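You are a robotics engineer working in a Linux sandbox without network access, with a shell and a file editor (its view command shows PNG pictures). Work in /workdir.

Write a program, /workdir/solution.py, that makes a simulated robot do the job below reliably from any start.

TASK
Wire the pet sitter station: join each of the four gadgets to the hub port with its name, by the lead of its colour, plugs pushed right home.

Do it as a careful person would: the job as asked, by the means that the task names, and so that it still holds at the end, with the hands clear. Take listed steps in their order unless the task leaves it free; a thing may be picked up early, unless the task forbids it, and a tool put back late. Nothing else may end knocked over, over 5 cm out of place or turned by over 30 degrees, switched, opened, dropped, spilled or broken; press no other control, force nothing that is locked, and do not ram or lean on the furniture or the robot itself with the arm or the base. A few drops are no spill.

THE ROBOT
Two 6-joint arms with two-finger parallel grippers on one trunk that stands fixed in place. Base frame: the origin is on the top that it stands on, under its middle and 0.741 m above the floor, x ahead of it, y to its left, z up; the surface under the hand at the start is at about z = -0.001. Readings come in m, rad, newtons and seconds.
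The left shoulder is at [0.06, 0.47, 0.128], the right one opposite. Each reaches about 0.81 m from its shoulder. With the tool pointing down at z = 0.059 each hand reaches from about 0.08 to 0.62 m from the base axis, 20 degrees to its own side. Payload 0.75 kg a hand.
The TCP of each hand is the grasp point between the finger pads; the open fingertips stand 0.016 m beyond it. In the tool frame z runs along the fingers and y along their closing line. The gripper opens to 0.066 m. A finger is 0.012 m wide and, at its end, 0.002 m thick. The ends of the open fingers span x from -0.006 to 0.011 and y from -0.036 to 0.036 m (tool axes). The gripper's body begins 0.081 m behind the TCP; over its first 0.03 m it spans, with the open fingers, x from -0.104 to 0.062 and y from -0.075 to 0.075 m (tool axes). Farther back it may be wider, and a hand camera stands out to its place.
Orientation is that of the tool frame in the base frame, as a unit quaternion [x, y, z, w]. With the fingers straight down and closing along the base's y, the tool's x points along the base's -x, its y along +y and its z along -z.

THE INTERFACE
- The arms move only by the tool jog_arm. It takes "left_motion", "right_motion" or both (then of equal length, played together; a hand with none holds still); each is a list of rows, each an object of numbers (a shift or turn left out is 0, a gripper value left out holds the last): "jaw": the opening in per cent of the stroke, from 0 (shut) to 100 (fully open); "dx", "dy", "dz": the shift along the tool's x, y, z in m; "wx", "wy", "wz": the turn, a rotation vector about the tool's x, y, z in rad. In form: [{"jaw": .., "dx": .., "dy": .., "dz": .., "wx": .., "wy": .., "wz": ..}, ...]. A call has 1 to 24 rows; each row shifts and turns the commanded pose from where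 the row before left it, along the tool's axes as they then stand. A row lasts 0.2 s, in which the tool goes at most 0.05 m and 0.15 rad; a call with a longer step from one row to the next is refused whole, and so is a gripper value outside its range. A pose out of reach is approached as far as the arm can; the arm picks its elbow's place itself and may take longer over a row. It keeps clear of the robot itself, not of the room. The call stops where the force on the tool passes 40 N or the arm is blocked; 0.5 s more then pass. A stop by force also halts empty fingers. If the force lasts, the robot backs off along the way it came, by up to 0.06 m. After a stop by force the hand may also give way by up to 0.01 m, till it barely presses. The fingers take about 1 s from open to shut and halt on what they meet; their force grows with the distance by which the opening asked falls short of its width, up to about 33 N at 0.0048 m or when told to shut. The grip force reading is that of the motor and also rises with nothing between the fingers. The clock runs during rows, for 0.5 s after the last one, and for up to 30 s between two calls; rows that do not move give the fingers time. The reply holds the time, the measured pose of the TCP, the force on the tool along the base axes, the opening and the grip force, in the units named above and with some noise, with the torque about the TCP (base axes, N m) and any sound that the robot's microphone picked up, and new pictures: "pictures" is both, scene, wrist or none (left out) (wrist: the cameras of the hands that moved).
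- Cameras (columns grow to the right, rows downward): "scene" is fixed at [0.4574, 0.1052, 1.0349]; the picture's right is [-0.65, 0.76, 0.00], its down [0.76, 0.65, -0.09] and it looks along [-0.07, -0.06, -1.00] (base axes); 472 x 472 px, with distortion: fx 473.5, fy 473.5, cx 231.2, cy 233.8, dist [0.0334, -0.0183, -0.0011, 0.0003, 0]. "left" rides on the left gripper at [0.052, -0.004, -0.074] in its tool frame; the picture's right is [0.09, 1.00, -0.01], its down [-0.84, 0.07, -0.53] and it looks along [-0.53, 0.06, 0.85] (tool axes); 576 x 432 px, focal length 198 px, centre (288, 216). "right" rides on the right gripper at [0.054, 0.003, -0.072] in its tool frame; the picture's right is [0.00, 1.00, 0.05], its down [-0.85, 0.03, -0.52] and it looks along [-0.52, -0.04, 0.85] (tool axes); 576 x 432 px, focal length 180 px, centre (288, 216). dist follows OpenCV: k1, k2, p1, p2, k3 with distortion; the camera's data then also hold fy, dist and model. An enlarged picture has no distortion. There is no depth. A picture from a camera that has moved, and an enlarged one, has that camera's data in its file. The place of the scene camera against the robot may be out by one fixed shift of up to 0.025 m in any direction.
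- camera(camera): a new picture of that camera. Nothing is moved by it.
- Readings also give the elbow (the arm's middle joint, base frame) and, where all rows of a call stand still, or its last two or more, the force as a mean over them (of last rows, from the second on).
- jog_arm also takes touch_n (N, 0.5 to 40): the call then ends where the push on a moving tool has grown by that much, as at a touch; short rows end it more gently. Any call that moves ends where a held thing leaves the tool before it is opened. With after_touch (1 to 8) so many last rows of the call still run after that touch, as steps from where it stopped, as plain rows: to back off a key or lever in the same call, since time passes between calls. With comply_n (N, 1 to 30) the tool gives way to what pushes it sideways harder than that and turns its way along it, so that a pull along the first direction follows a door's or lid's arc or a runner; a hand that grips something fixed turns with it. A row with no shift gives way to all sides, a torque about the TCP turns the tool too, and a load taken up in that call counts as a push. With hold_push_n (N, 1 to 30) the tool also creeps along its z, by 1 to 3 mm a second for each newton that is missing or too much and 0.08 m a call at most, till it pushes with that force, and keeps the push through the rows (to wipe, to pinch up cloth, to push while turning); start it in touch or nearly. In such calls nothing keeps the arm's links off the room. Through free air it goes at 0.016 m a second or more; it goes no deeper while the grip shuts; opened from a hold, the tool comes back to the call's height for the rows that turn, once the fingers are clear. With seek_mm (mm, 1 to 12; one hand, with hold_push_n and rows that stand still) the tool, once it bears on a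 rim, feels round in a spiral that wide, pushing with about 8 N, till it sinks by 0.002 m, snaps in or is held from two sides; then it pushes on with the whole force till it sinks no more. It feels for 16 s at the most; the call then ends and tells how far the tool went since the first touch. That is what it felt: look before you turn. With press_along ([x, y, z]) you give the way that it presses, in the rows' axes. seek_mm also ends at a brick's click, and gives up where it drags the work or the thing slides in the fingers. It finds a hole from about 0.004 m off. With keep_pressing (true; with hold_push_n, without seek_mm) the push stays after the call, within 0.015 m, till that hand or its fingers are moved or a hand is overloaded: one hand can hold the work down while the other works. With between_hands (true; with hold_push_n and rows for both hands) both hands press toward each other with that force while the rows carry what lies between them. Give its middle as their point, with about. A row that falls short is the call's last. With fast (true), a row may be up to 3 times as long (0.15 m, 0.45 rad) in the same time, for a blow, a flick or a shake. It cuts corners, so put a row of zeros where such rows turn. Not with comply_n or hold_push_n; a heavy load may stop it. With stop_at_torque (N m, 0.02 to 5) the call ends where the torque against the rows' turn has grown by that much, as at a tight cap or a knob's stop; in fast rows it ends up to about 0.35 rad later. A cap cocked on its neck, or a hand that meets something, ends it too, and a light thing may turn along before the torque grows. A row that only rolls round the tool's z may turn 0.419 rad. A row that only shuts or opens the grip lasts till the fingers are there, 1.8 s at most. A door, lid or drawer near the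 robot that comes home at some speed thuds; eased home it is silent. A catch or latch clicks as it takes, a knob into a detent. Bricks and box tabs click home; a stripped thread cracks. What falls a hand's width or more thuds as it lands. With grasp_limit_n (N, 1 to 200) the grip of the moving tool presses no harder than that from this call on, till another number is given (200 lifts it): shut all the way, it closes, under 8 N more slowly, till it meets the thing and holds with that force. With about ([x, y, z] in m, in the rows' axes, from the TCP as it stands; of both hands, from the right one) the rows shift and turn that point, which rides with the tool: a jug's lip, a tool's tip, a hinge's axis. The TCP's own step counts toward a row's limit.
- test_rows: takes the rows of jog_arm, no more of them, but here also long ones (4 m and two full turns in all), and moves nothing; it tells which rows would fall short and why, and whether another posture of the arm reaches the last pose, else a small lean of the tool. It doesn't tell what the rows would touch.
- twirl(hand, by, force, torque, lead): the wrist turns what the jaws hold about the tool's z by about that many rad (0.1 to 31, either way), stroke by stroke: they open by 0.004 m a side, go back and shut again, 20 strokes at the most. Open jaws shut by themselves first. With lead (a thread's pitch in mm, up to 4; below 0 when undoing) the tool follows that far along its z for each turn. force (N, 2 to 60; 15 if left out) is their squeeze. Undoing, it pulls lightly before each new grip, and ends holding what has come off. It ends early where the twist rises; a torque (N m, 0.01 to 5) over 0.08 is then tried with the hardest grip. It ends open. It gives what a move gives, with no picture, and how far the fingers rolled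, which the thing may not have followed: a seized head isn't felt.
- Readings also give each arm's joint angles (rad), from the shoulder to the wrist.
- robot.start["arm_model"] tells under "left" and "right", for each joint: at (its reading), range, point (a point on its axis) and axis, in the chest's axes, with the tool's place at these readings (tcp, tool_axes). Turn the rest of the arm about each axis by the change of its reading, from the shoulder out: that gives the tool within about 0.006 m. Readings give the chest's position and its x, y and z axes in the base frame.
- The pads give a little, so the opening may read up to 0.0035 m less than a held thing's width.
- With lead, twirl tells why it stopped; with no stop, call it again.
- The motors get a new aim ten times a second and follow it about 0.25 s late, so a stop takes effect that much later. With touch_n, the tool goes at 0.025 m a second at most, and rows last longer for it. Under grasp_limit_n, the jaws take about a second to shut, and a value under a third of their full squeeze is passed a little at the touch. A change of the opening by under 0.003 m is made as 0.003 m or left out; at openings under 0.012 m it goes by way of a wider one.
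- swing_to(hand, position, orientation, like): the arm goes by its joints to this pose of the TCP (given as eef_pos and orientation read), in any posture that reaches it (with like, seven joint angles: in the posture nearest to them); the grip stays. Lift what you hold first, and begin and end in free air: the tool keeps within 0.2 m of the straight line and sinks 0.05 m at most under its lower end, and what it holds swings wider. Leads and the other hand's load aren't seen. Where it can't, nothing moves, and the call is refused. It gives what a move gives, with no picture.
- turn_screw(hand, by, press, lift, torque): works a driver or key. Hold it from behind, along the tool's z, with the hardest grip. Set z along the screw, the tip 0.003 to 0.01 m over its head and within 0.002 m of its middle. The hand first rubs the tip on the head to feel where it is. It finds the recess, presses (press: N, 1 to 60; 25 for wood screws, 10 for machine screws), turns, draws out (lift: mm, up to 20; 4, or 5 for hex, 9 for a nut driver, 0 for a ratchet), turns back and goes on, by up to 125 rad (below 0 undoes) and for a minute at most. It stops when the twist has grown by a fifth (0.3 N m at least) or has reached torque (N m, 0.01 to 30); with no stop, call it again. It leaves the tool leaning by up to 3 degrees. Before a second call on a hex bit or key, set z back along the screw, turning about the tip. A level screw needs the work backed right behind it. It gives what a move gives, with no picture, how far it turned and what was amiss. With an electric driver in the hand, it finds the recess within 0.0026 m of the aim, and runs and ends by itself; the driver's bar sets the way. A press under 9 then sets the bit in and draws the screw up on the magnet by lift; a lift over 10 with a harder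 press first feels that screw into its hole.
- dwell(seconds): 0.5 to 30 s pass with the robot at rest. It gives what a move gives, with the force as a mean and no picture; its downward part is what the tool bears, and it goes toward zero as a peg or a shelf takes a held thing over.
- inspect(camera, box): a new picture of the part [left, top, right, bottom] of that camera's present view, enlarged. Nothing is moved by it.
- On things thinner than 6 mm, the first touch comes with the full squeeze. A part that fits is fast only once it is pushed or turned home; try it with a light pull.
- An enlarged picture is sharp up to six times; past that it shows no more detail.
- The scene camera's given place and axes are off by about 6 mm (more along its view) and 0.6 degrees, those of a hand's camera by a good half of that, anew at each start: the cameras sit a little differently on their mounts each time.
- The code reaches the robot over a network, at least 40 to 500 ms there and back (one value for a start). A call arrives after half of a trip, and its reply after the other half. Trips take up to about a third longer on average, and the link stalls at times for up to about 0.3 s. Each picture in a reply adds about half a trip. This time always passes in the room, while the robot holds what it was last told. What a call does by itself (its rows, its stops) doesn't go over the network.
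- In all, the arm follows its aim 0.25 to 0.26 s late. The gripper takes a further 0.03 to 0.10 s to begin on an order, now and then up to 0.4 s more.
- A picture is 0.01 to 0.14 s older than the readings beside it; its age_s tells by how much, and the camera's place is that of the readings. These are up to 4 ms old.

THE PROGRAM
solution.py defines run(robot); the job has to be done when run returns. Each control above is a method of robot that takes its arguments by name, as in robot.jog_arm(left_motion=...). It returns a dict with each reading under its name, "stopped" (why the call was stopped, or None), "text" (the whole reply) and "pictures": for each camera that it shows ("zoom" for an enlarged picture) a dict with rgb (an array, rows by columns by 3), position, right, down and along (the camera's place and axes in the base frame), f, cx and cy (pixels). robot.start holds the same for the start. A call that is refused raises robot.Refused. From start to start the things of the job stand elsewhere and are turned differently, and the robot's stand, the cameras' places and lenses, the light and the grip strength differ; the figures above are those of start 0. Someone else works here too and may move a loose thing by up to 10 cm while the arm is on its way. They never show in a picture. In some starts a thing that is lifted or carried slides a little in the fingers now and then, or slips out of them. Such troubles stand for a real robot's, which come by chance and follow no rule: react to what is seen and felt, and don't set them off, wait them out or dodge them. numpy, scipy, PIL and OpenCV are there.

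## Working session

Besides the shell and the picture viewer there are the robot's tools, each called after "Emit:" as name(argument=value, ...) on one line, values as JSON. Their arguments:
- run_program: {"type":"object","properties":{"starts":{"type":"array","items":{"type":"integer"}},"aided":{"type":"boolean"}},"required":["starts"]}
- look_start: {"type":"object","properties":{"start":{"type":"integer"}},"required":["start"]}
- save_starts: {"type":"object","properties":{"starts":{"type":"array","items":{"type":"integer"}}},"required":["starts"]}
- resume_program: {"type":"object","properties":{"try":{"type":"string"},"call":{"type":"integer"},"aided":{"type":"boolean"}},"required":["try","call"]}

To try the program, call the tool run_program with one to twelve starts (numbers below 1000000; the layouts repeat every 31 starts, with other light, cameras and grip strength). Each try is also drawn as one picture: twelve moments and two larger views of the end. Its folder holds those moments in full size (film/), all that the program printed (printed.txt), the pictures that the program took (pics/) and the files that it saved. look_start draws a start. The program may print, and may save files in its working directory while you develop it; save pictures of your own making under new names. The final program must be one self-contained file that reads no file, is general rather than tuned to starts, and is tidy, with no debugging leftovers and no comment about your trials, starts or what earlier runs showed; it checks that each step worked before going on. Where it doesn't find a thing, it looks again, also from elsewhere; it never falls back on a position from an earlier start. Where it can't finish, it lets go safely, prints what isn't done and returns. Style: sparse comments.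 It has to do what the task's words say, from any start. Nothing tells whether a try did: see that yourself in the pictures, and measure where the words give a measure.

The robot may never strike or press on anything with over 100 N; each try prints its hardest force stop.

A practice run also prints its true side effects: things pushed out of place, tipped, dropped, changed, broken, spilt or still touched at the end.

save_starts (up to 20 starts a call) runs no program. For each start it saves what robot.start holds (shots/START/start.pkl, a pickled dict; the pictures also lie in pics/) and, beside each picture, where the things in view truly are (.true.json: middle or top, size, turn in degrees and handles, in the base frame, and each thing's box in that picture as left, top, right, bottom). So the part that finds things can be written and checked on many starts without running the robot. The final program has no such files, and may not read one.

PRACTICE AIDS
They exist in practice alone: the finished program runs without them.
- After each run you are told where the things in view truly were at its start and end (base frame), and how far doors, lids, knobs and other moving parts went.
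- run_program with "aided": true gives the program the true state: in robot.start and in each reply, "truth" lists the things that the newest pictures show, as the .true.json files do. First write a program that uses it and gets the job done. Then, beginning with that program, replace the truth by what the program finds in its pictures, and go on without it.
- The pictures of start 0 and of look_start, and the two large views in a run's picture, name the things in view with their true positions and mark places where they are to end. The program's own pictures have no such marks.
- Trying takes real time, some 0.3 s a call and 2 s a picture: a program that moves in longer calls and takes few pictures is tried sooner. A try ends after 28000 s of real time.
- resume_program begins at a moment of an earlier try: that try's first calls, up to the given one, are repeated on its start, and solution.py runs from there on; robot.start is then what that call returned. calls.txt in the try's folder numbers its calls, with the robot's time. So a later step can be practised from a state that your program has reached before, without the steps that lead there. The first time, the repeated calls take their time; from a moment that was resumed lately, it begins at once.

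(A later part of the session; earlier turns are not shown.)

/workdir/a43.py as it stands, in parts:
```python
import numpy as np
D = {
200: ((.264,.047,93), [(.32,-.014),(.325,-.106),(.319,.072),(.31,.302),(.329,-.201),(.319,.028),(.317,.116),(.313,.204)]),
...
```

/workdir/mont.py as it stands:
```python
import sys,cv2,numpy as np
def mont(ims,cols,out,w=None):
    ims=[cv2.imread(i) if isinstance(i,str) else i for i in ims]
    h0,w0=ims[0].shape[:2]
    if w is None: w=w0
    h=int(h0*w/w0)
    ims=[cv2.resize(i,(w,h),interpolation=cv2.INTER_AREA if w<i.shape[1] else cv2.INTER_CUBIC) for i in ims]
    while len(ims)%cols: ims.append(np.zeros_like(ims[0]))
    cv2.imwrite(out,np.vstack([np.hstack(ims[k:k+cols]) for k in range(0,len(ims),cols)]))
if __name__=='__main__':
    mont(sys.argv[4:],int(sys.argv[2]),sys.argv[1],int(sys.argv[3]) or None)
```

Emit:
run_program(starts=[310,311,315,317,319,320,322,328,330,331,335,339], aided=false)

```text
start 310: the program ran to its end; ended at 1191 s after 593 calls; force stops 0; side effects: none; picture: runs/033_start310/film.png
truly, at the start (base frame, m): green lead middle [0.493, -0.222, 0.012]; green plug middle [0.383, -0.309, 0.016], turned 95.0 degrees; green plug middle [0.405, -0.196, 0.016], turned 130.0 degrees; black lead middle [0.519, -0.008, 0.012]; black plug middle [0.452, -0.112, 0.016], turned 95.0 degrees; black plug middle [0.393, 0.048, 0.016], turned 120.0 degrees; blue lead middle [0.519, 0.151, 0.012]; blue plug middle [0.423, 0.09, 0.016], turned 89.0 degrees; blue plug middle [0.397, 0.217, 0.016], turned 78.0 degrees; red lead middle [0.498, 0.35, 0.012]; red plug middle [0.396, 0.262, 0.016], turned 104.0 degrees; red plug middle [0.39, 0.398, 0.016], turned 96.0 degrees;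 pet sitter station middle [0.31, 0.06, 0.067], turned 89.0 degrees; wiring board middle [0.43, 0.058, 0.004], turned 89.0 degrees
truly, at the end (base frame, m): green lead middle [0.448, -0.091, 0.032]; green plug middle [0.365, -0.009, 0.048], turned 88.0 degrees; green plug middle [0.363, -0.106, 0.048], turned 90.0 degrees; black lead middle [0.462, 0.198, 0.028]; black plug middle [0.369, 0.082, 0.048], turned 90.0 degrees; black plug middle [0.374, 0.323, 0.047], turned 87.0 degrees; blue lead middle [0.457, -0.086, 0.029]; blue plug middle [0.362, -0.205, 0.048], turned 91.0 degrees; blue plug middle [0.366, 0.036, 0.048], turned 87.0 degrees; red lead middle [0.475, 0.169, 0.027]; red plug middle [0.37, 0.126, 0.047], turned 88.0 degrees; red plug middle [0.371, 0.221, 0.048], turned 89.0 degrees; tea towel middle [0.614, -0.729, 0.141], its own corners [[0.777, -0.849, 0.139], [0.775, -0.844, 0.141], [0.769, -0.845, 0.142], [0.764, -0.845, 0.144]], 27% lying open
All four leads are plugged in.

start 311: the program ran to its end; ended at 1176 s after 630 calls; force stops 0; side effects: none; picture: runs/033_start311/film.png
truly, at the start (base frame, m): green lead middle [0.489, -0.283, 0.004]; green plug middle [0.38, -0.349, 0.008], turned 104.0 degrees; green plug middle [0.403, -0.209, 0.008], turned 36.0 degrees; black lead middle [0.426, -0.047, 0.004]; black plug middle [0.317, -0.101, 0.008], turned 85.0 degrees; black plug middle [0.325, 0.027, 0.008], turned 83.0 degrees; blue lead middle [0.449, 0.145, 0.004]; blue plug middle [0.318, 0.069, 0.008], turned 82.0 degrees; blue plug middle [0.379, 0.21, 0.008], turned 115.0 degrees; red lead middle [0.461, 0.366, 0.004]; red plug middle [0.38, 0.283, 0.008], turned 97.0 degrees; red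 plug middle [0.343, 0.404, 0.008], turned 117.0 degrees; pet sitter station middle [0.235, 0.053, 0.058], turned 89.0 degrees; wiring board middle [0.355, 0.05, -0.004], turned 89.0 degrees
truly, at the end (base frame, m): green lead middle [0.377, -0.082, 0.025]; green plug middle [0.289, -0.014, 0.04], turned 88.0 degrees; green plug middle [0.286, -0.109, 0.039], turned 89.0 degrees; black lead middle [0.387, 0.191, 0.021]; black plug middle [0.293, 0.075, 0.039], turned 90.0 degrees; black plug middle [0.299, 0.312, 0.039], turned 87.0 degrees; blue lead middle [0.38, -0.088, 0.021]; blue plug middle [0.284, -0.207, 0.039], turned 90.0 degrees; blue plug middle [0.29, 0.03, 0.039], turned 86.0 degrees; red lead middle [0.398, 0.158, 0.019]; red plug middle [0.294, 0.119, 0.039], turned 88.0 degrees; red plug middle [0.297, 0.212, 0.04], turned 90.0 degrees; tea towel middle [0.529, -0.721, 0.133], its own corners [[0.691, -0.841, 0.131], [0.69, -0.837, 0.133], [0.683, -0.838, 0.135], [0.679, -0.837, 0.137]], 27% lying open
All four leads are plugged in.

start 315: the program ran to its end; ended at 1078 s after 628 calls; force stops 0; side effects: none; picture: runs/033_start315/film.png
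truly, at the start (base frame, m): green lead middle [0.591, -0.271, 0.01]; green plug middle [0.49, -0.259, 0.014], turned 29.0 degrees; green plug middle [0.514, -0.183, 0.014], turned 70.0 degrees; black lead middle [0.565, -0.053, 0.01]; black plug middle [0.5, -0.091, 0.014], turned 49.0 degrees; black plug middle [0.441, -0.002, 0.014], turned 113.0 degrees; blue lead middle [0.523, 0.182, 0.01]; blue plug middle [0.422, 0.045, 0.014], turned 139.0 degrees; blue plug middle [0.439, 0.267, 0.014], turned 90.0 degrees; red lead middle [0.523, 0.35, 0.01]; red plug middle [0.404, 0.295, 0.014], turned 96.0 degrees; red plug middle [0.432, 0.423, 0.014], turned 73.0 degrees; pet sitter station middle [0.323, 0.058, 0.063], turned 93.0 degrees; wiring board middle [0.443, 0.064, 0.002], turned 93.0 degrees
truly, at the end (base frame, m): green lead middle [0.469, -0.075, 0.029]; green plug middle [0.38, -0.004, 0.045], turned 92.0 degrees; green plug middle [0.384, -0.097, 0.044], turned 93.0 degrees; black lead middle [0.464, 0.201, 0.025]; black plug middle [0.378, 0.083, 0.044], turned 94.0 degrees; black plug middle [0.367, 0.314, 0.044], turned 91.0 degrees; blue lead middle [0.478, -0.073, 0.026]; blue plug middle [0.389, -0.193, 0.045], turned 94.0 degrees; blue plug middle [0.379, 0.038, 0.044], turned 90.0 degrees; red lead middle [0.478, 0.176, 0.024]; red plug middle [0.377, 0.125, 0.044], turned 90.0 degrees; red plug middle [0.372, 0.216, 0.045], turned 93.0 degrees
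All four leads are plugged in.

start 317: the program ran to its end; ended at 1075 s after 641 calls; force stops 0; side effects: none; picture: runs/033_start317/film.png
truly, at the start (base frame, m): green lead middle [0.527, -0.246, 0.005]; green plug middle [0.401, -0.27, 0.009], turned 44.0 degrees; green plug middle [0.467, -0.196, 0.009], turned 104.0 degrees; black lead middle [0.531, -0.047, 0.005]; black plug middle [0.404, -0.071, 0.009], turned 85.0 degrees; black plug middle [0.446, -0.001, 0.009], turned 92.0 degrees; blue lead middle [0.469, 0.202, 0.005]; blue plug middle [0.374, 0.074, 0.009], turned 156.0 degrees; blue plug middle [0.39, 0.264, 0.009], turned 112.0 degrees; red lead middle [0.531, 0.327, 0.005]; red plug middle [0.398, 0.295, 0.009], turned 90.0 degrees; red plug middle [0.463, 0.42, 0.009], turned 72.0 degrees; pet sitter station middle [0.285, 0.058, 0.059], turned 91.0 degrees; wiring board middle [0.405, 0.06, -0.002], turned 91.0 degrees
truly, at the end (base frame, m): green lead middle [0.418, -0.088, 0.027]; green plug middle [0.34, -0.006, 0.04], turned 90.0 degrees; green plug middle [0.342, -0.099, 0.04], turned 91.0 degrees; black lead middle [0.431, 0.197, 0.021]; black plug middle [0.341, 0.081, 0.04], turned 92.0 degrees; black plug middle [0.338, 0.313, 0.04], turned 89.0 degrees; blue lead middle [0.435, -0.076, 0.021]; blue plug middle [0.344, -0.195, 0.04], turned 92.0 degrees; blue plug middle [0.34, 0.036, 0.04], turned 89.0 degrees; red lead middle [0.444, 0.166, 0.02]; red plug middle [0.341, 0.123, 0.04], turned 89.0 degrees; red plug middle [0.339, 0.215, 0.04], turned 91.0 degrees
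All four leads are plugged in.

start 319: the program ran to its end; ended at 1407 s after 812 calls; force stops 0; side effects: none; picture: runs/033_start319/film.png
truly, at the start (base frame, m): green lead middle [0.676, -0.176, 0.004]; green plug middle [0.551, -0.227, 0.008], turned 75.0 degrees; green plug middle [0.592, -0.103, 0.008], turned 86.0 degrees; black lead middle [0.607, 0.026, 0.004]; black plug middle [0.522, -0.023, 0.008], turned 56.0 degrees; black plug middle [0.499, 0.128, 0.008], turned 80.0 degrees; blue lead middle [0.549, 0.259, 0.004]; blue plug middle [0.488, 0.148, 0.008], turned 104.0 degrees; blue plug middle [0.444, 0.269, 0.008], turned 163.0 degrees; red lead middle [0.567, 0.463, 0.003]; red plug middle [0.475, 0.364, 0.008], turned 161.0 degrees; red plug middle [0.488, 0.503, 0.008], turned 109.0 degrees; pet sitter station middle [0.384, 0.096, 0.06], turned 100.0 degrees; wiring board middle [0.502, 0.118, -0.004], turned 100.0 degrees
truly, at the end (base frame, m): green lead middle [0.551, -0.018, 0.024]; green plug middle [0.456, 0.042, 0.04], turned 100.0 degrees; green plug middle [0.474, -0.054, 0.04], turned 101.0 degrees; black lead middle [0.509, 0.269, 0.021]; black plug middle [0.442, 0.134, 0.04], turned 103.0 degrees; black plug middle [0.397, 0.373, 0.04], turned 99.0 degrees; blue lead middle [0.562, -0.019, 0.02]; blue plug middle [0.493, -0.153, 0.04], turned 102.0 degrees; blue plug middle [0.449, 0.087, 0.04], turned 99.0 degrees; red lead middle [0.53, 0.238, 0.019]; red plug middle [0.434, 0.178, 0.04], turned 100.0 degrees; red plug middle [0.417, 0.272, 0.041], turned 100.0 degrees
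All four leads are plugged in.

start 320: the program ran to its end; ended at 1102 s after 635 calls; force stops 0; side effects: none; picture: runs/033_start320/film.png
truly, at the start (base frame, m): green lead middle [0.542, -0.204, 0.011]; green plug middle [0.467, -0.296, 0.015], turned 94.0 degrees; green plug middle [0.423, -0.197, 0.015], turned 121.0 degrees; black lead middle [0.508, -0.005, 0.011]; black plug middle [0.386, -0.051, 0.015], turned 95.0 degrees; black plug middle [0.421, 0.072, 0.015], turned 77.0 degrees; blue lead middle [0.532, 0.205, 0.011]; blue plug middle [0.438, 0.129, 0.015], turned 132.0 degrees; blue plug middle [0.421, 0.244, 0.015], turned 87.0 degrees; red lead middle [0.53, 0.378, 0.011]; red plug middle [0.409, 0.276, 0.015], turned 124.0 degrees; red plug middle [0.452, 0.455, 0.015], turned 97.0 degrees; pet sitter station middle [0.281, 0.068, 0.066], turned 91.0 degrees; wiring board middle [0.401, 0.07, 0.004], turned 91.0 degrees
truly, at the end (base frame, m): green lead middle [0.425, -0.076, 0.031]; green plug middle [0.338, 0.001, 0.047], turned 90.0 degrees; green plug middle [0.34, -0.095, 0.047], turned 92.0 degrees; black lead middle [0.427, 0.211, 0.028]; black plug middle [0.339, 0.091, 0.047], turned 92.0 degrees; black plug middle [0.334, 0.331, 0.047], turned 89.0 degrees; blue lead middle [0.432, -0.074, 0.029]; blue plug middle [0.343, -0.194, 0.047], turned 93.0 degrees; blue plug middle [0.338, 0.045, 0.047], turned 89.0 degrees; red lead middle [0.441, 0.179, 0.027]; red plug middle [0.338, 0.135, 0.047], turned 90.0 degrees; red plug middle [0.336, 0.229, 0.047], turned 91.0 degrees; tea towel middle [0.659, -0.694, 0.141], its own corners [[0.827, -0.805, 0.139], [0.826, -0.8, 0.141], [0.819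, -0.802, 0.142], [0.814, -0.801, 0.144]], 27% lying open
All four leads are plugged in.

start 322: the program ran to its end; ended at 1170 s after 717 calls; force stops 0; side effects: none; picture: runs/033_start322/film.png
truly, at the start (base frame, m): green lead middle [0.581, -0.202, 0.012]; green plug middle [0.471, -0.304, 0.016], turned 90.0 degrees; green plug middle [0.49, -0.122, 0.016], turned 108.0 degrees; black lead middle [0.507, -0.021, 0.012]; black plug middle [0.408, -0.048, 0.016], turned 56.0 degrees; black plug middle [0.414, 0.016, 0.016], turned 119.0 degrees; blue lead middle [0.509, 0.228, 0.012]; blue plug middle [0.416, 0.101, 0.016], turned 112.0 degrees; blue plug middle [0.409, 0.302, 0.016], turned 114.0 degrees; red lead middle [0.475, 0.44, 0.012]; red plug middle [0.405, 0.33, 0.016], turned 102.0 degrees; red plug middle [0.363, 0.467, 0.016], turned 138.0 degrees; pet sitter station middle [0.323, 0.081, 0.066], turned 98.0 degrees; wiring board middle [0.442, 0.098, 0.004], turned 98.0 degrees
truly, at the end (base frame, m): green lead middle [0.482, -0.045, 0.032]; green plug middle [0.39, 0.026, 0.047], turned 97.0 degrees; green plug middle [0.403, -0.067, 0.047], turned 99.0 degrees; black lead middle [0.454, 0.241, 0.028]; black plug middle [0.38, 0.113, 0.047], turned 100.0 degrees; black plug middle [0.347, 0.344, 0.047], turned 97.0 degrees; blue lead middle [0.494, -0.034, 0.028]; blue plug middle [0.417, -0.162, 0.047], turned 99.0 degrees; blue plug middle [0.385, 0.068, 0.047], turned 96.0 degrees; red lead middle [0.468, 0.225, 0.026]; red plug middle [0.374, 0.156, 0.046], turned 98.0 degrees; red plug middle [0.361, 0.246, 0.047], turned 98.0 degrees
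Trying again: the blue plug sits badly in the fingers.
All four leads are plugged in.

start 328: the program ran to its end; ended at 1252 s after 729 calls; force stops 0; side effects: none; picture: runs/033_start328/film.png
truly, at the start (base frame, m): green lead middle [0.516, -0.218, 0.003]; green plug middle [0.428, -0.33, 0.007], turned 134.0 degrees; green plug middle [0.419, -0.193, 0.007], turned 137.0 degrees; black lead middle [0.561, -0.124, 0.005]; black plug middle [0.46, -0.11, 0.008], turned 36.0 degrees; black plug middle [0.503, -0.005, 0.007], turned 39.0 degrees; blue lead middle [0.573, 0.09, 0.003]; blue plug middle [0.447, 0.028, 0.007], turned 99.0 degrees; blue plug middle [0.487, 0.181, 0.007], turned 70.0 degrees; red lead middle [0.572, 0.292, 0.003]; red plug middle [0.47, 0.239, 0.007], turned 74.0 degrees; red plug middle [0.472, 0.394, 0.007], turned 61.0 degrees; pet sitter station middle [0.365, 0.039, 0.057], turned 87.0 degrees; wiring board middle [0.484, 0.033, -0.004], turned 87.0 degrees
truly, at the end (base frame, m): green lead middle [0.496, -0.112, 0.023]; green plug middle [0.418, -0.026, 0.038], turned 86.0 degrees; green plug middle [0.413, -0.119, 0.038], turned 87.0 degrees; black lead middle [0.524, 0.173, 0.019]; black plug middle [0.426, 0.061, 0.038], turned 88.0 degrees; black plug middle [0.439, 0.291, 0.038], turned 85.0 degrees; blue lead middle [0.509, -0.103, 0.02]; blue plug middle [0.408, -0.214, 0.038], turned 88.0 degrees; blue plug middle [0.422, 0.017, 0.038], turned 85.0 degrees; red lead middle [0.533, 0.144, 0.018]; red plug middle [0.428, 0.103, 0.038], turned 85.0 degrees; red plug middle [0.434, 0.194, 0.038], turned 87.0 degrees
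All four leads are plugged in.

start 330: the program ran to its end; ended at 1083 s after 657 calls; force stops 0; side effects: none; picture: runs/033_start330/film.png
truly, at the start (base frame, m): green lead middle [0.548, -0.176, 0.008]; green plug middle [0.468, -0.315, 0.012], turned 129.0 degrees; green plug middle [0.448, -0.128, 0.012], turned 131.0 degrees; black lead middle [0.533, 0.048, 0.008]; black plug middle [0.436, -0.041, 0.012], turned 124.0 degrees; black plug middle [0.429, 0.078, 0.012], turned 121.0 degrees; blue lead middle [0.508, 0.188, 0.008]; blue plug middle [0.401, 0.12, 0.012], turned 109.0 degrees; blue plug middle [0.399, 0.255, 0.012], turned 81.0 degrees; red lead middle [0.506, 0.361, 0.008]; red plug middle [0.447, 0.29, 0.012], turned 52.0 degrees; red plug middle [0.377, 0.451, 0.012], turned 86.0 degrees; pet sitter station middle [0.316, 0.082, 0.064], turned 93.0 degrees; wiring board middle [0.436, 0.088, 0.0], turned 93.0 degrees
truly, at the end (base frame, m): green lead middle [0.469, -0.052, 0.027]; green plug middle [0.377, 0.017, 0.045], turned 92.0 degrees; green plug middle [0.381, -0.08, 0.045], turned 93.0 degrees; black lead middle [0.459, 0.231, 0.027]; black plug middle [0.374, 0.108, 0.045], turned 94.0 degrees; black plug middle [0.363, 0.351, 0.045], turned 91.0 degrees; blue lead middle [0.473, -0.057, 0.026]; blue plug middle [0.387, -0.181, 0.045], turned 94.0 degrees; blue plug middle [0.375, 0.061, 0.045], turned 91.0 degrees; red lead middle [0.472, 0.219, 0.024]; red plug middle [0.373, 0.153, 0.045], turned 92.0 degrees; red plug middle [0.368, 0.248, 0.045], turned 93.0 degrees
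Trying again: the green plug sits badly in the fingers.
All four leads are plugged in.

start 331: the program ran to its end; ended at 1481 s after 781 calls; force stops 0; side effects: none; picture: runs/033_start331/film.png
truly, at the start (base frame, m): green lead middle [0.592, -0.254, 0.011]; green plug middle [0.493, -0.27, 0.015], turned 64.0 degrees; green plug middle [0.483, -0.208, 0.015], turned 105.0 degrees; black lead middle [0.631, -0.032, 0.011]; black plug middle [0.546, -0.085, 0.015], turned 61.0 degrees; black plug middle [0.519, 0.057, 0.015], turned 90.0 degrees; blue lead middle [0.605, 0.161, 0.011]; blue plug middle [0.514, 0.089, 0.015], turned 90.0 degrees; blue plug middle [0.502, 0.174, 0.015], turned 137.0 degrees; red lead middle [0.576, 0.404, 0.011]; red plug middle [0.505, 0.254, 0.015], turned 148.0 degrees; red plug middle [0.489, 0.445, 0.015], turned 142.0 degrees; pet sitter station middle [0.401, 0.058, 0.067], turned 90.0 degrees; wiring board middle [0.521, 0.057, 0.003], turned 90.0 degrees
truly, at the end (base frame, m): green lead middle [0.549, -0.079, 0.031]; green plug middle [0.461, -0.008, 0.048], turned 89.0 degrees; green plug middle [0.461, -0.105, 0.048], turned 90.0 degrees; black lead middle [0.555, 0.204, 0.029]; black plug middle [0.464, 0.084, 0.048], turned 92.0 degrees; black plug middle [0.465, 0.327, 0.048], turned 88.0 degrees; blue lead middle [0.555, -0.085, 0.032]; blue plug middle [0.461, -0.206, 0.048], turned 91.0 degrees; blue plug middle [0.463, 0.037, 0.048], turned 87.0 degrees; red lead middle [0.567, 0.188, 0.026]; red plug middle [0.464, 0.129, 0.047], turned 91.0 degrees; red plug middle [0.464, 0.224, 0.048], turned 90.0 degrees
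All four leads are plugged in.

start 335: the program ran to its end; ended at 1084 s after 624 calls; force stops 0; side effects: none; picture: runs/033_start335/film.png
truly, at the start (base frame, m): green lead middle [0.451, -0.278, 0.006]; green plug middle [0.353, -0.372, 0.01], turned 114.0 degrees; green plug middle [0.341, -0.232, 0.01], turned 78.0 degrees; black lead middle [0.442, -0.049, 0.006]; black plug middle [0.364, -0.154, 0.01], turned 135.0 degrees; black plug middle [0.343, -0.055, 0.01], turned 139.0 degrees; blue lead middle [0.458, 0.119, 0.006]; blue plug middle [0.352, 0.017, 0.01], turned 132.0 degrees; blue plug middle [0.372, 0.14, 0.01], turned 122.0 degrees; red lead middle [0.442, 0.286, 0.006]; red plug middle [0.317, 0.224, 0.01], turned 105.0 degrees; red plug middle [0.362, 0.378, 0.01], turned 64.0 degrees; pet sitter station middle [0.216, 0.023, 0.059], turned 89.0 degrees; wiring board middle [0.336, 0.021, -0.001], turned 89.0 degrees
truly, at the end (base frame, m): green lead middle [0.359, -0.104, 0.025]; green plug middle [0.268, -0.043, 0.041], turned 88.0 degrees; green plug middle [0.268, -0.134, 0.041], turned 90.0 degrees; black lead middle [0.366, 0.155, 0.022]; black plug middle [0.272, 0.044, 0.041], turned 90.0 degrees; black plug middle [0.276, 0.273, 0.041], turned 88.0 degrees; blue lead middle [0.363, -0.115, 0.024]; blue plug middle [0.266, -0.229, 0.041], turned 91.0 degrees; blue plug middle [0.27, 0.0, 0.041], turned 87.0 degrees; red lead middle [0.378, 0.133, 0.021]; red plug middle [0.273, 0.086, 0.04], turned 88.0 degrees; red plug middle [0.275, 0.176, 0.041], turned 88.0 degrees
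All four leads are plugged in.

start 339: the program ran to its end; ended at 1755 s after 1031 calls; force stops 0; side effects: none; picture: runs/033_start339/film.png
truly, at the start (base frame, m): green lead middle [0.646, -0.324, 0.008]; green plug middle [0.549, -0.36, 0.013], turned 97.0 degrees; green plug middle [0.529, -0.284, 0.013], turned 78.0 degrees; black lead middle [0.595, -0.144, 0.009]; black plug middle [0.481, -0.174, 0.013], turned 83.0 degrees; black plug middle [0.497, -0.078, 0.013], turned 70.0 degrees; blue lead middle [0.637, 0.084, 0.009]; blue plug middle [0.551, 0.0, 0.013], turned 111.0 degrees; blue plug middle [0.513, 0.148, 0.013], turned 66.0 degrees; red lead middle [0.666, 0.288, 0.009]; red plug middle [0.572, 0.236, 0.013], turned 97.0 degrees; red plug middle [0.546, 0.314, 0.013], turned 97.0 degrees; pet sitter station middle [0.411, 0.003, 0.064], turned 85.0 degrees; wiring board middle [0.531, -0.007, 0.001], turned 85.0 degrees
truly, at the end (base frame, m): green lead middle [0.546, -0.139, 0.028]; green plug middle [0.464, -0.067, 0.045], turned 85.0 degrees; green plug middle [0.457, -0.164, 0.045], turned 86.0 degrees; black lead middle [0.572, 0.138, 0.025]; black plug middle [0.473, 0.024, 0.045], turned 88.0 degrees; black plug middle [0.491, 0.265, 0.045], turned 84.0 degrees; blue lead middle [0.551, -0.152, 0.027]; blue plug middle [0.45, -0.264, 0.045], turned 87.0 degrees; blue plug middle [0.468, -0.023, 0.045], turned 83.0 degrees; red lead middle [0.584, 0.107, 0.024]; red plug middle [0.477, 0.068, 0.045], turned 85.0 degrees; red plug middle [0.483, 0.163, 0.045], turned 86.0 degrees
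Trying again: the black plug sits badly in the fingers.
Trying again: the blue plug sits badly in the fingers.
All four leads are plugged in.
```

```bash
cd /workdir && python - <<'EOF'
src=open('a43.py').read()
new='''D = {
310: ((.31,.06,89), [(.365,-.009),(.363,-.106),(.369,.082),(.374,.323),(.362,-.205),(.366,.036),(.37,.126),(.371,.221)]),
311: ((.235,.053,89), [(.289,-.014),(.286,-.109),(.293,.075),(.299,.312),(.284,-.207),(.29,.03),(.294,.119),(.297,.212)]),
315: ((.323,.058,93), [(.38,-.004),(.384,-.097),(.378,.083),(.367,.314),(.389,-.193),(.379,.038),(.377,.125),(.372,.216)]),
317: ((.285,.058,91), [(.34,-.006),(.342,-.099),(.341,.081),(.338,.313),(.344,-.195),(.34,.036),(.341,.123),(.339,.215)]),
319: ((.384,.096,100), [(.456,.042),(.474,-.054),(.442,.134),(.397,.373),(.493,-.153),(.449,.087),(.434,.178),(.417,.272)]),
320: ((.281,.068,91), [(.338,.001),(.34,-.095),(.339,.091),(.334,.331),(.343,-.194),(.338,.045),(.338,.135),(.336,.229)]),
322: ((.323,.081,98), [(.39,.026),(.403,-.067),(.38,.113),(.347,.344),(.417,-.162),(.385,.068),(.374,.156),(.361,.246)]),
328: ((.365,.039,87), [(.418,-.026),(.413,-.119),(.426,.061),(.439,.291),(.408,-.214),(.422,.017),(.428,.103),(.434,.194)]),
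330: ((.316,.082,93), [(.377,.017),(.381,-.08),(.374,.108),(.363,.351),(.387,-.181),(.375,.061),(.373,.153),(.368,.248)]),
331: ((.401,.058,90), [(.461,-.008),(.461,-.105),(.464,.084),(.465,.327),(.461,-.206),(.463,.037),(.464,.129),(.464,.224)]),
335: ((.216,.023,89), [(.268,-.043),(.268,-.134),(.272,.044),(.276,.273),(.266,-.229),(.27,0),(.273,.086),(.275,.176)]),
339: ((.411,.003,85), [(.464,-.067),(.457,-.164),(.473,.024),(.491,.265),(.45,-.264),(.468,-.023),(.477,.068),(.483,.163)]),
}
'''
exec('import numpy as np\n'+new+src[src.index('Y = '):])
EOF
cmp solution.py runs/033_start339/solution.py && echo "same file as run"; cp -r p old/p033; grep -n 'DBG\|say(\|open(\|pickle\|imwrite\|truth' solution.py; grep -c '#' solution.py
python - <<'EOF'
import glob,cv2
from mont import mont
ims=[]
for d in sorted(glob.glob('/workdir/runs/033_start*')):
    f=sorted(glob.glob(d+'/pics/*_zoom.png'),key=lambda p:int(p.split('/')[-1].split('_')[0]))[-2]
    im=cv2.imread(f); cv2.putText(im,d[-3:],(5,25),0,0.9,(255,255,255),2); ims.append(im)
mont(ims,4,'/workdir/v/end33.png',400)
EOF
```

```text
310 scale 0.979 yaw 88.9 (start 89) depth resid [ 0.  -0.1  0.3  0.7  0.3 -0.3 -0.  -0.8] max lateral 0.6 station moved 1 mm
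311 scale 0.963 yaw 88.5 (start 89) depth resid [ 0.4 -0.1  0.2  0.  -0.  -0.2 -0.4  0.1] max lateral 0.7 station moved 2 mm
315 scale 0.940 yaw 92.6 (start 93) depth resid [-0.  -0.3  0.1 -0.3 -0.2  0.4  0.5 -0.3] max lateral 1.0 station moved 1 mm
317 scale 0.941 yaw 90.9 (start 91) depth resid [-0.4  0.2  0.   0.5  0.3 -0.3  0.2 -0.5] max lateral 1.2 station moved 1 mm
319 scale 0.992 yaw 100.4 (start 100) depth resid [-0.5 -0.2  0.4 -0.5  0.   0.3  0.1  0.4] max lateral 1.1 station moved 4 mm
320 scale 0.973 yaw 91.1 (start 91) depth resid [-0.4 -0.3  0.5  0.2  0.3  0.  -0.1 -0.3] max lateral 0.9 station moved 1 mm
322 scale 0.947 yaw 98.0 (start 98) depth resid [-0.  -0.2  0.3 -0.  -0.1  0.4 -0.1 -0.3] max lateral 1.3 station moved 3 mm
328 scale 0.938 yaw 86.6 (start 87) depth resid [-0.5 -0.1  0.5 -0.1  0.1  0.5 -0.5  0.2] max lateral 0.8 station moved 4 mm
330 scale 0.986 yaw 92.7 (start 93) depth resid [ 0.3 -0.4 -0.4  0.2  0.3 -0.1  0.3 -0.2] max lateral 1.3 station moved 0 mm
331 scale 0.988 yaw 89.8 (start 90) depth resid [-0.4 -0.   0.3  0.4 -0.1  1.  -0.4 -0.7] max lateral 0.9 station moved 4 mm
335 scale 0.931 yaw 89.0 (start 89) depth resid [-0.8  0.8 -0.1  0.1 -0.1  0.1 -0.2  0.3] max lateral 0.8 station moved 1 mm
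339 scale 0.983 yaw 85.8 (start 85) depth resid [-0.2  0.   0.1  0.3 -0.   0.1  0.4 -0.7] max lateral 1.1 station moved 2 mm
same file as run
29
```

View /workdir/v/end33.png

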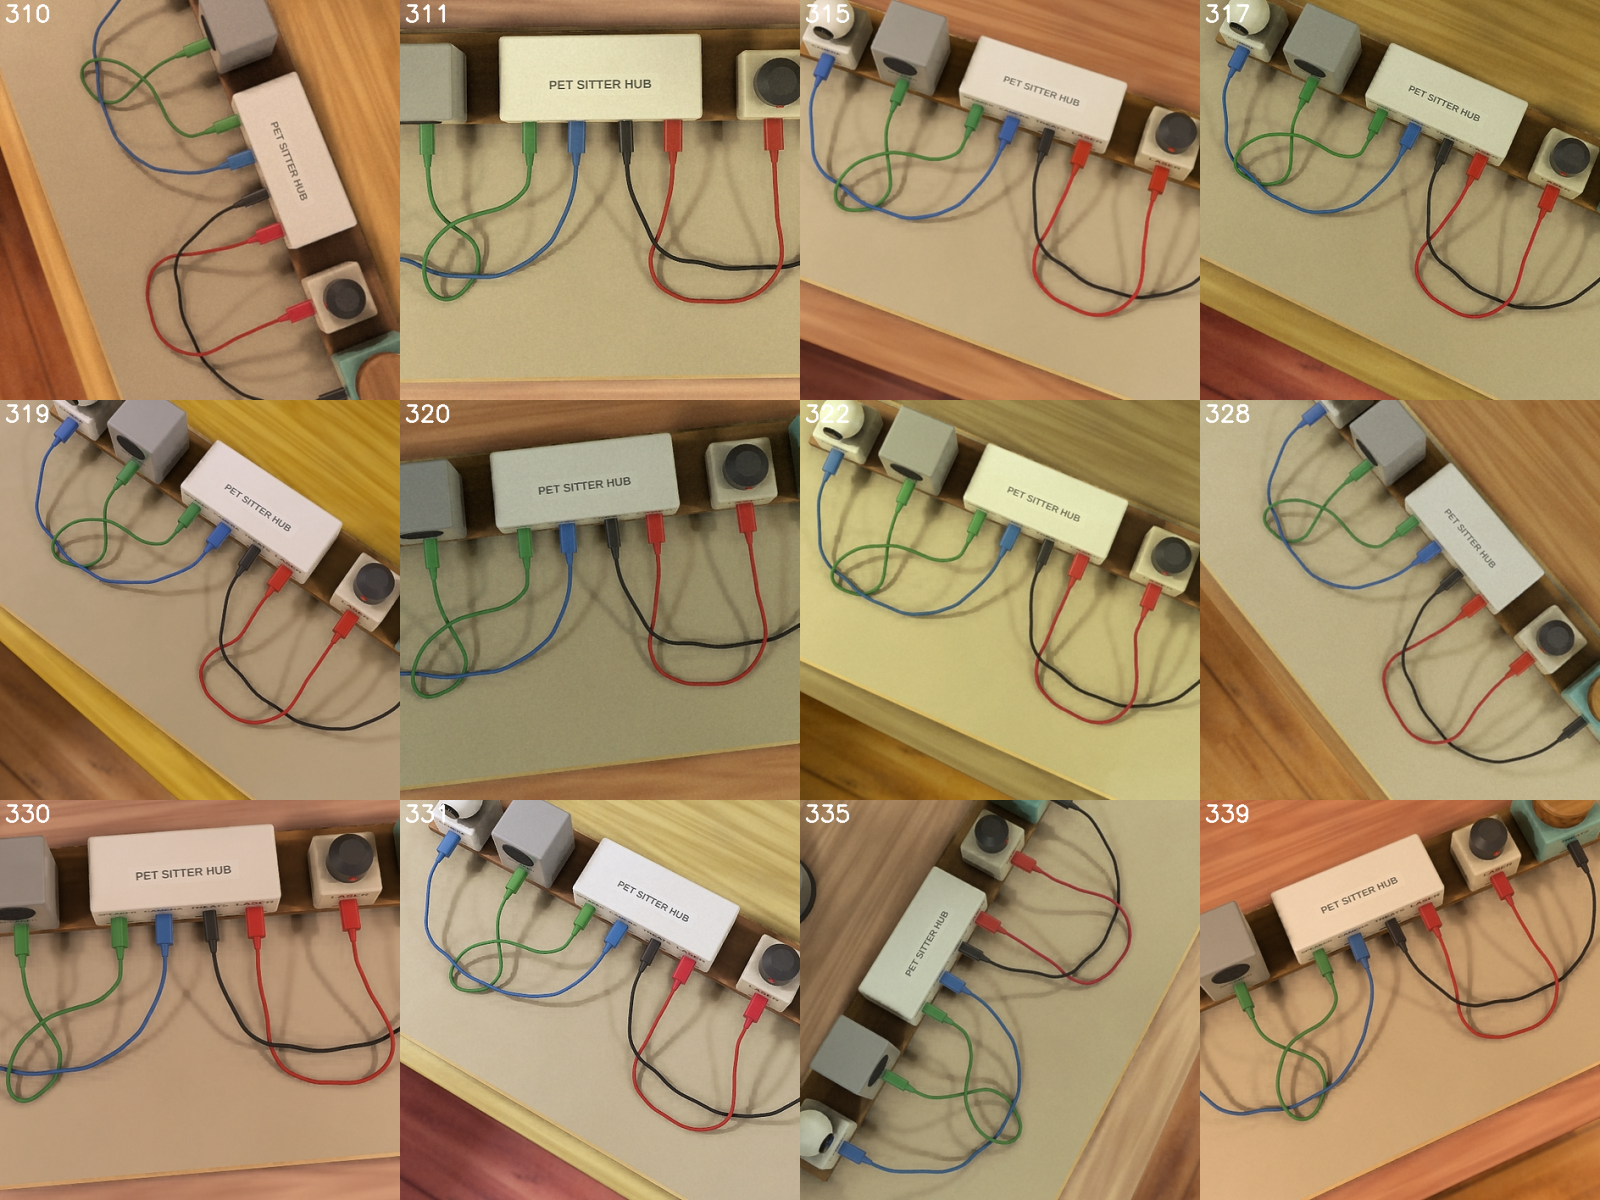

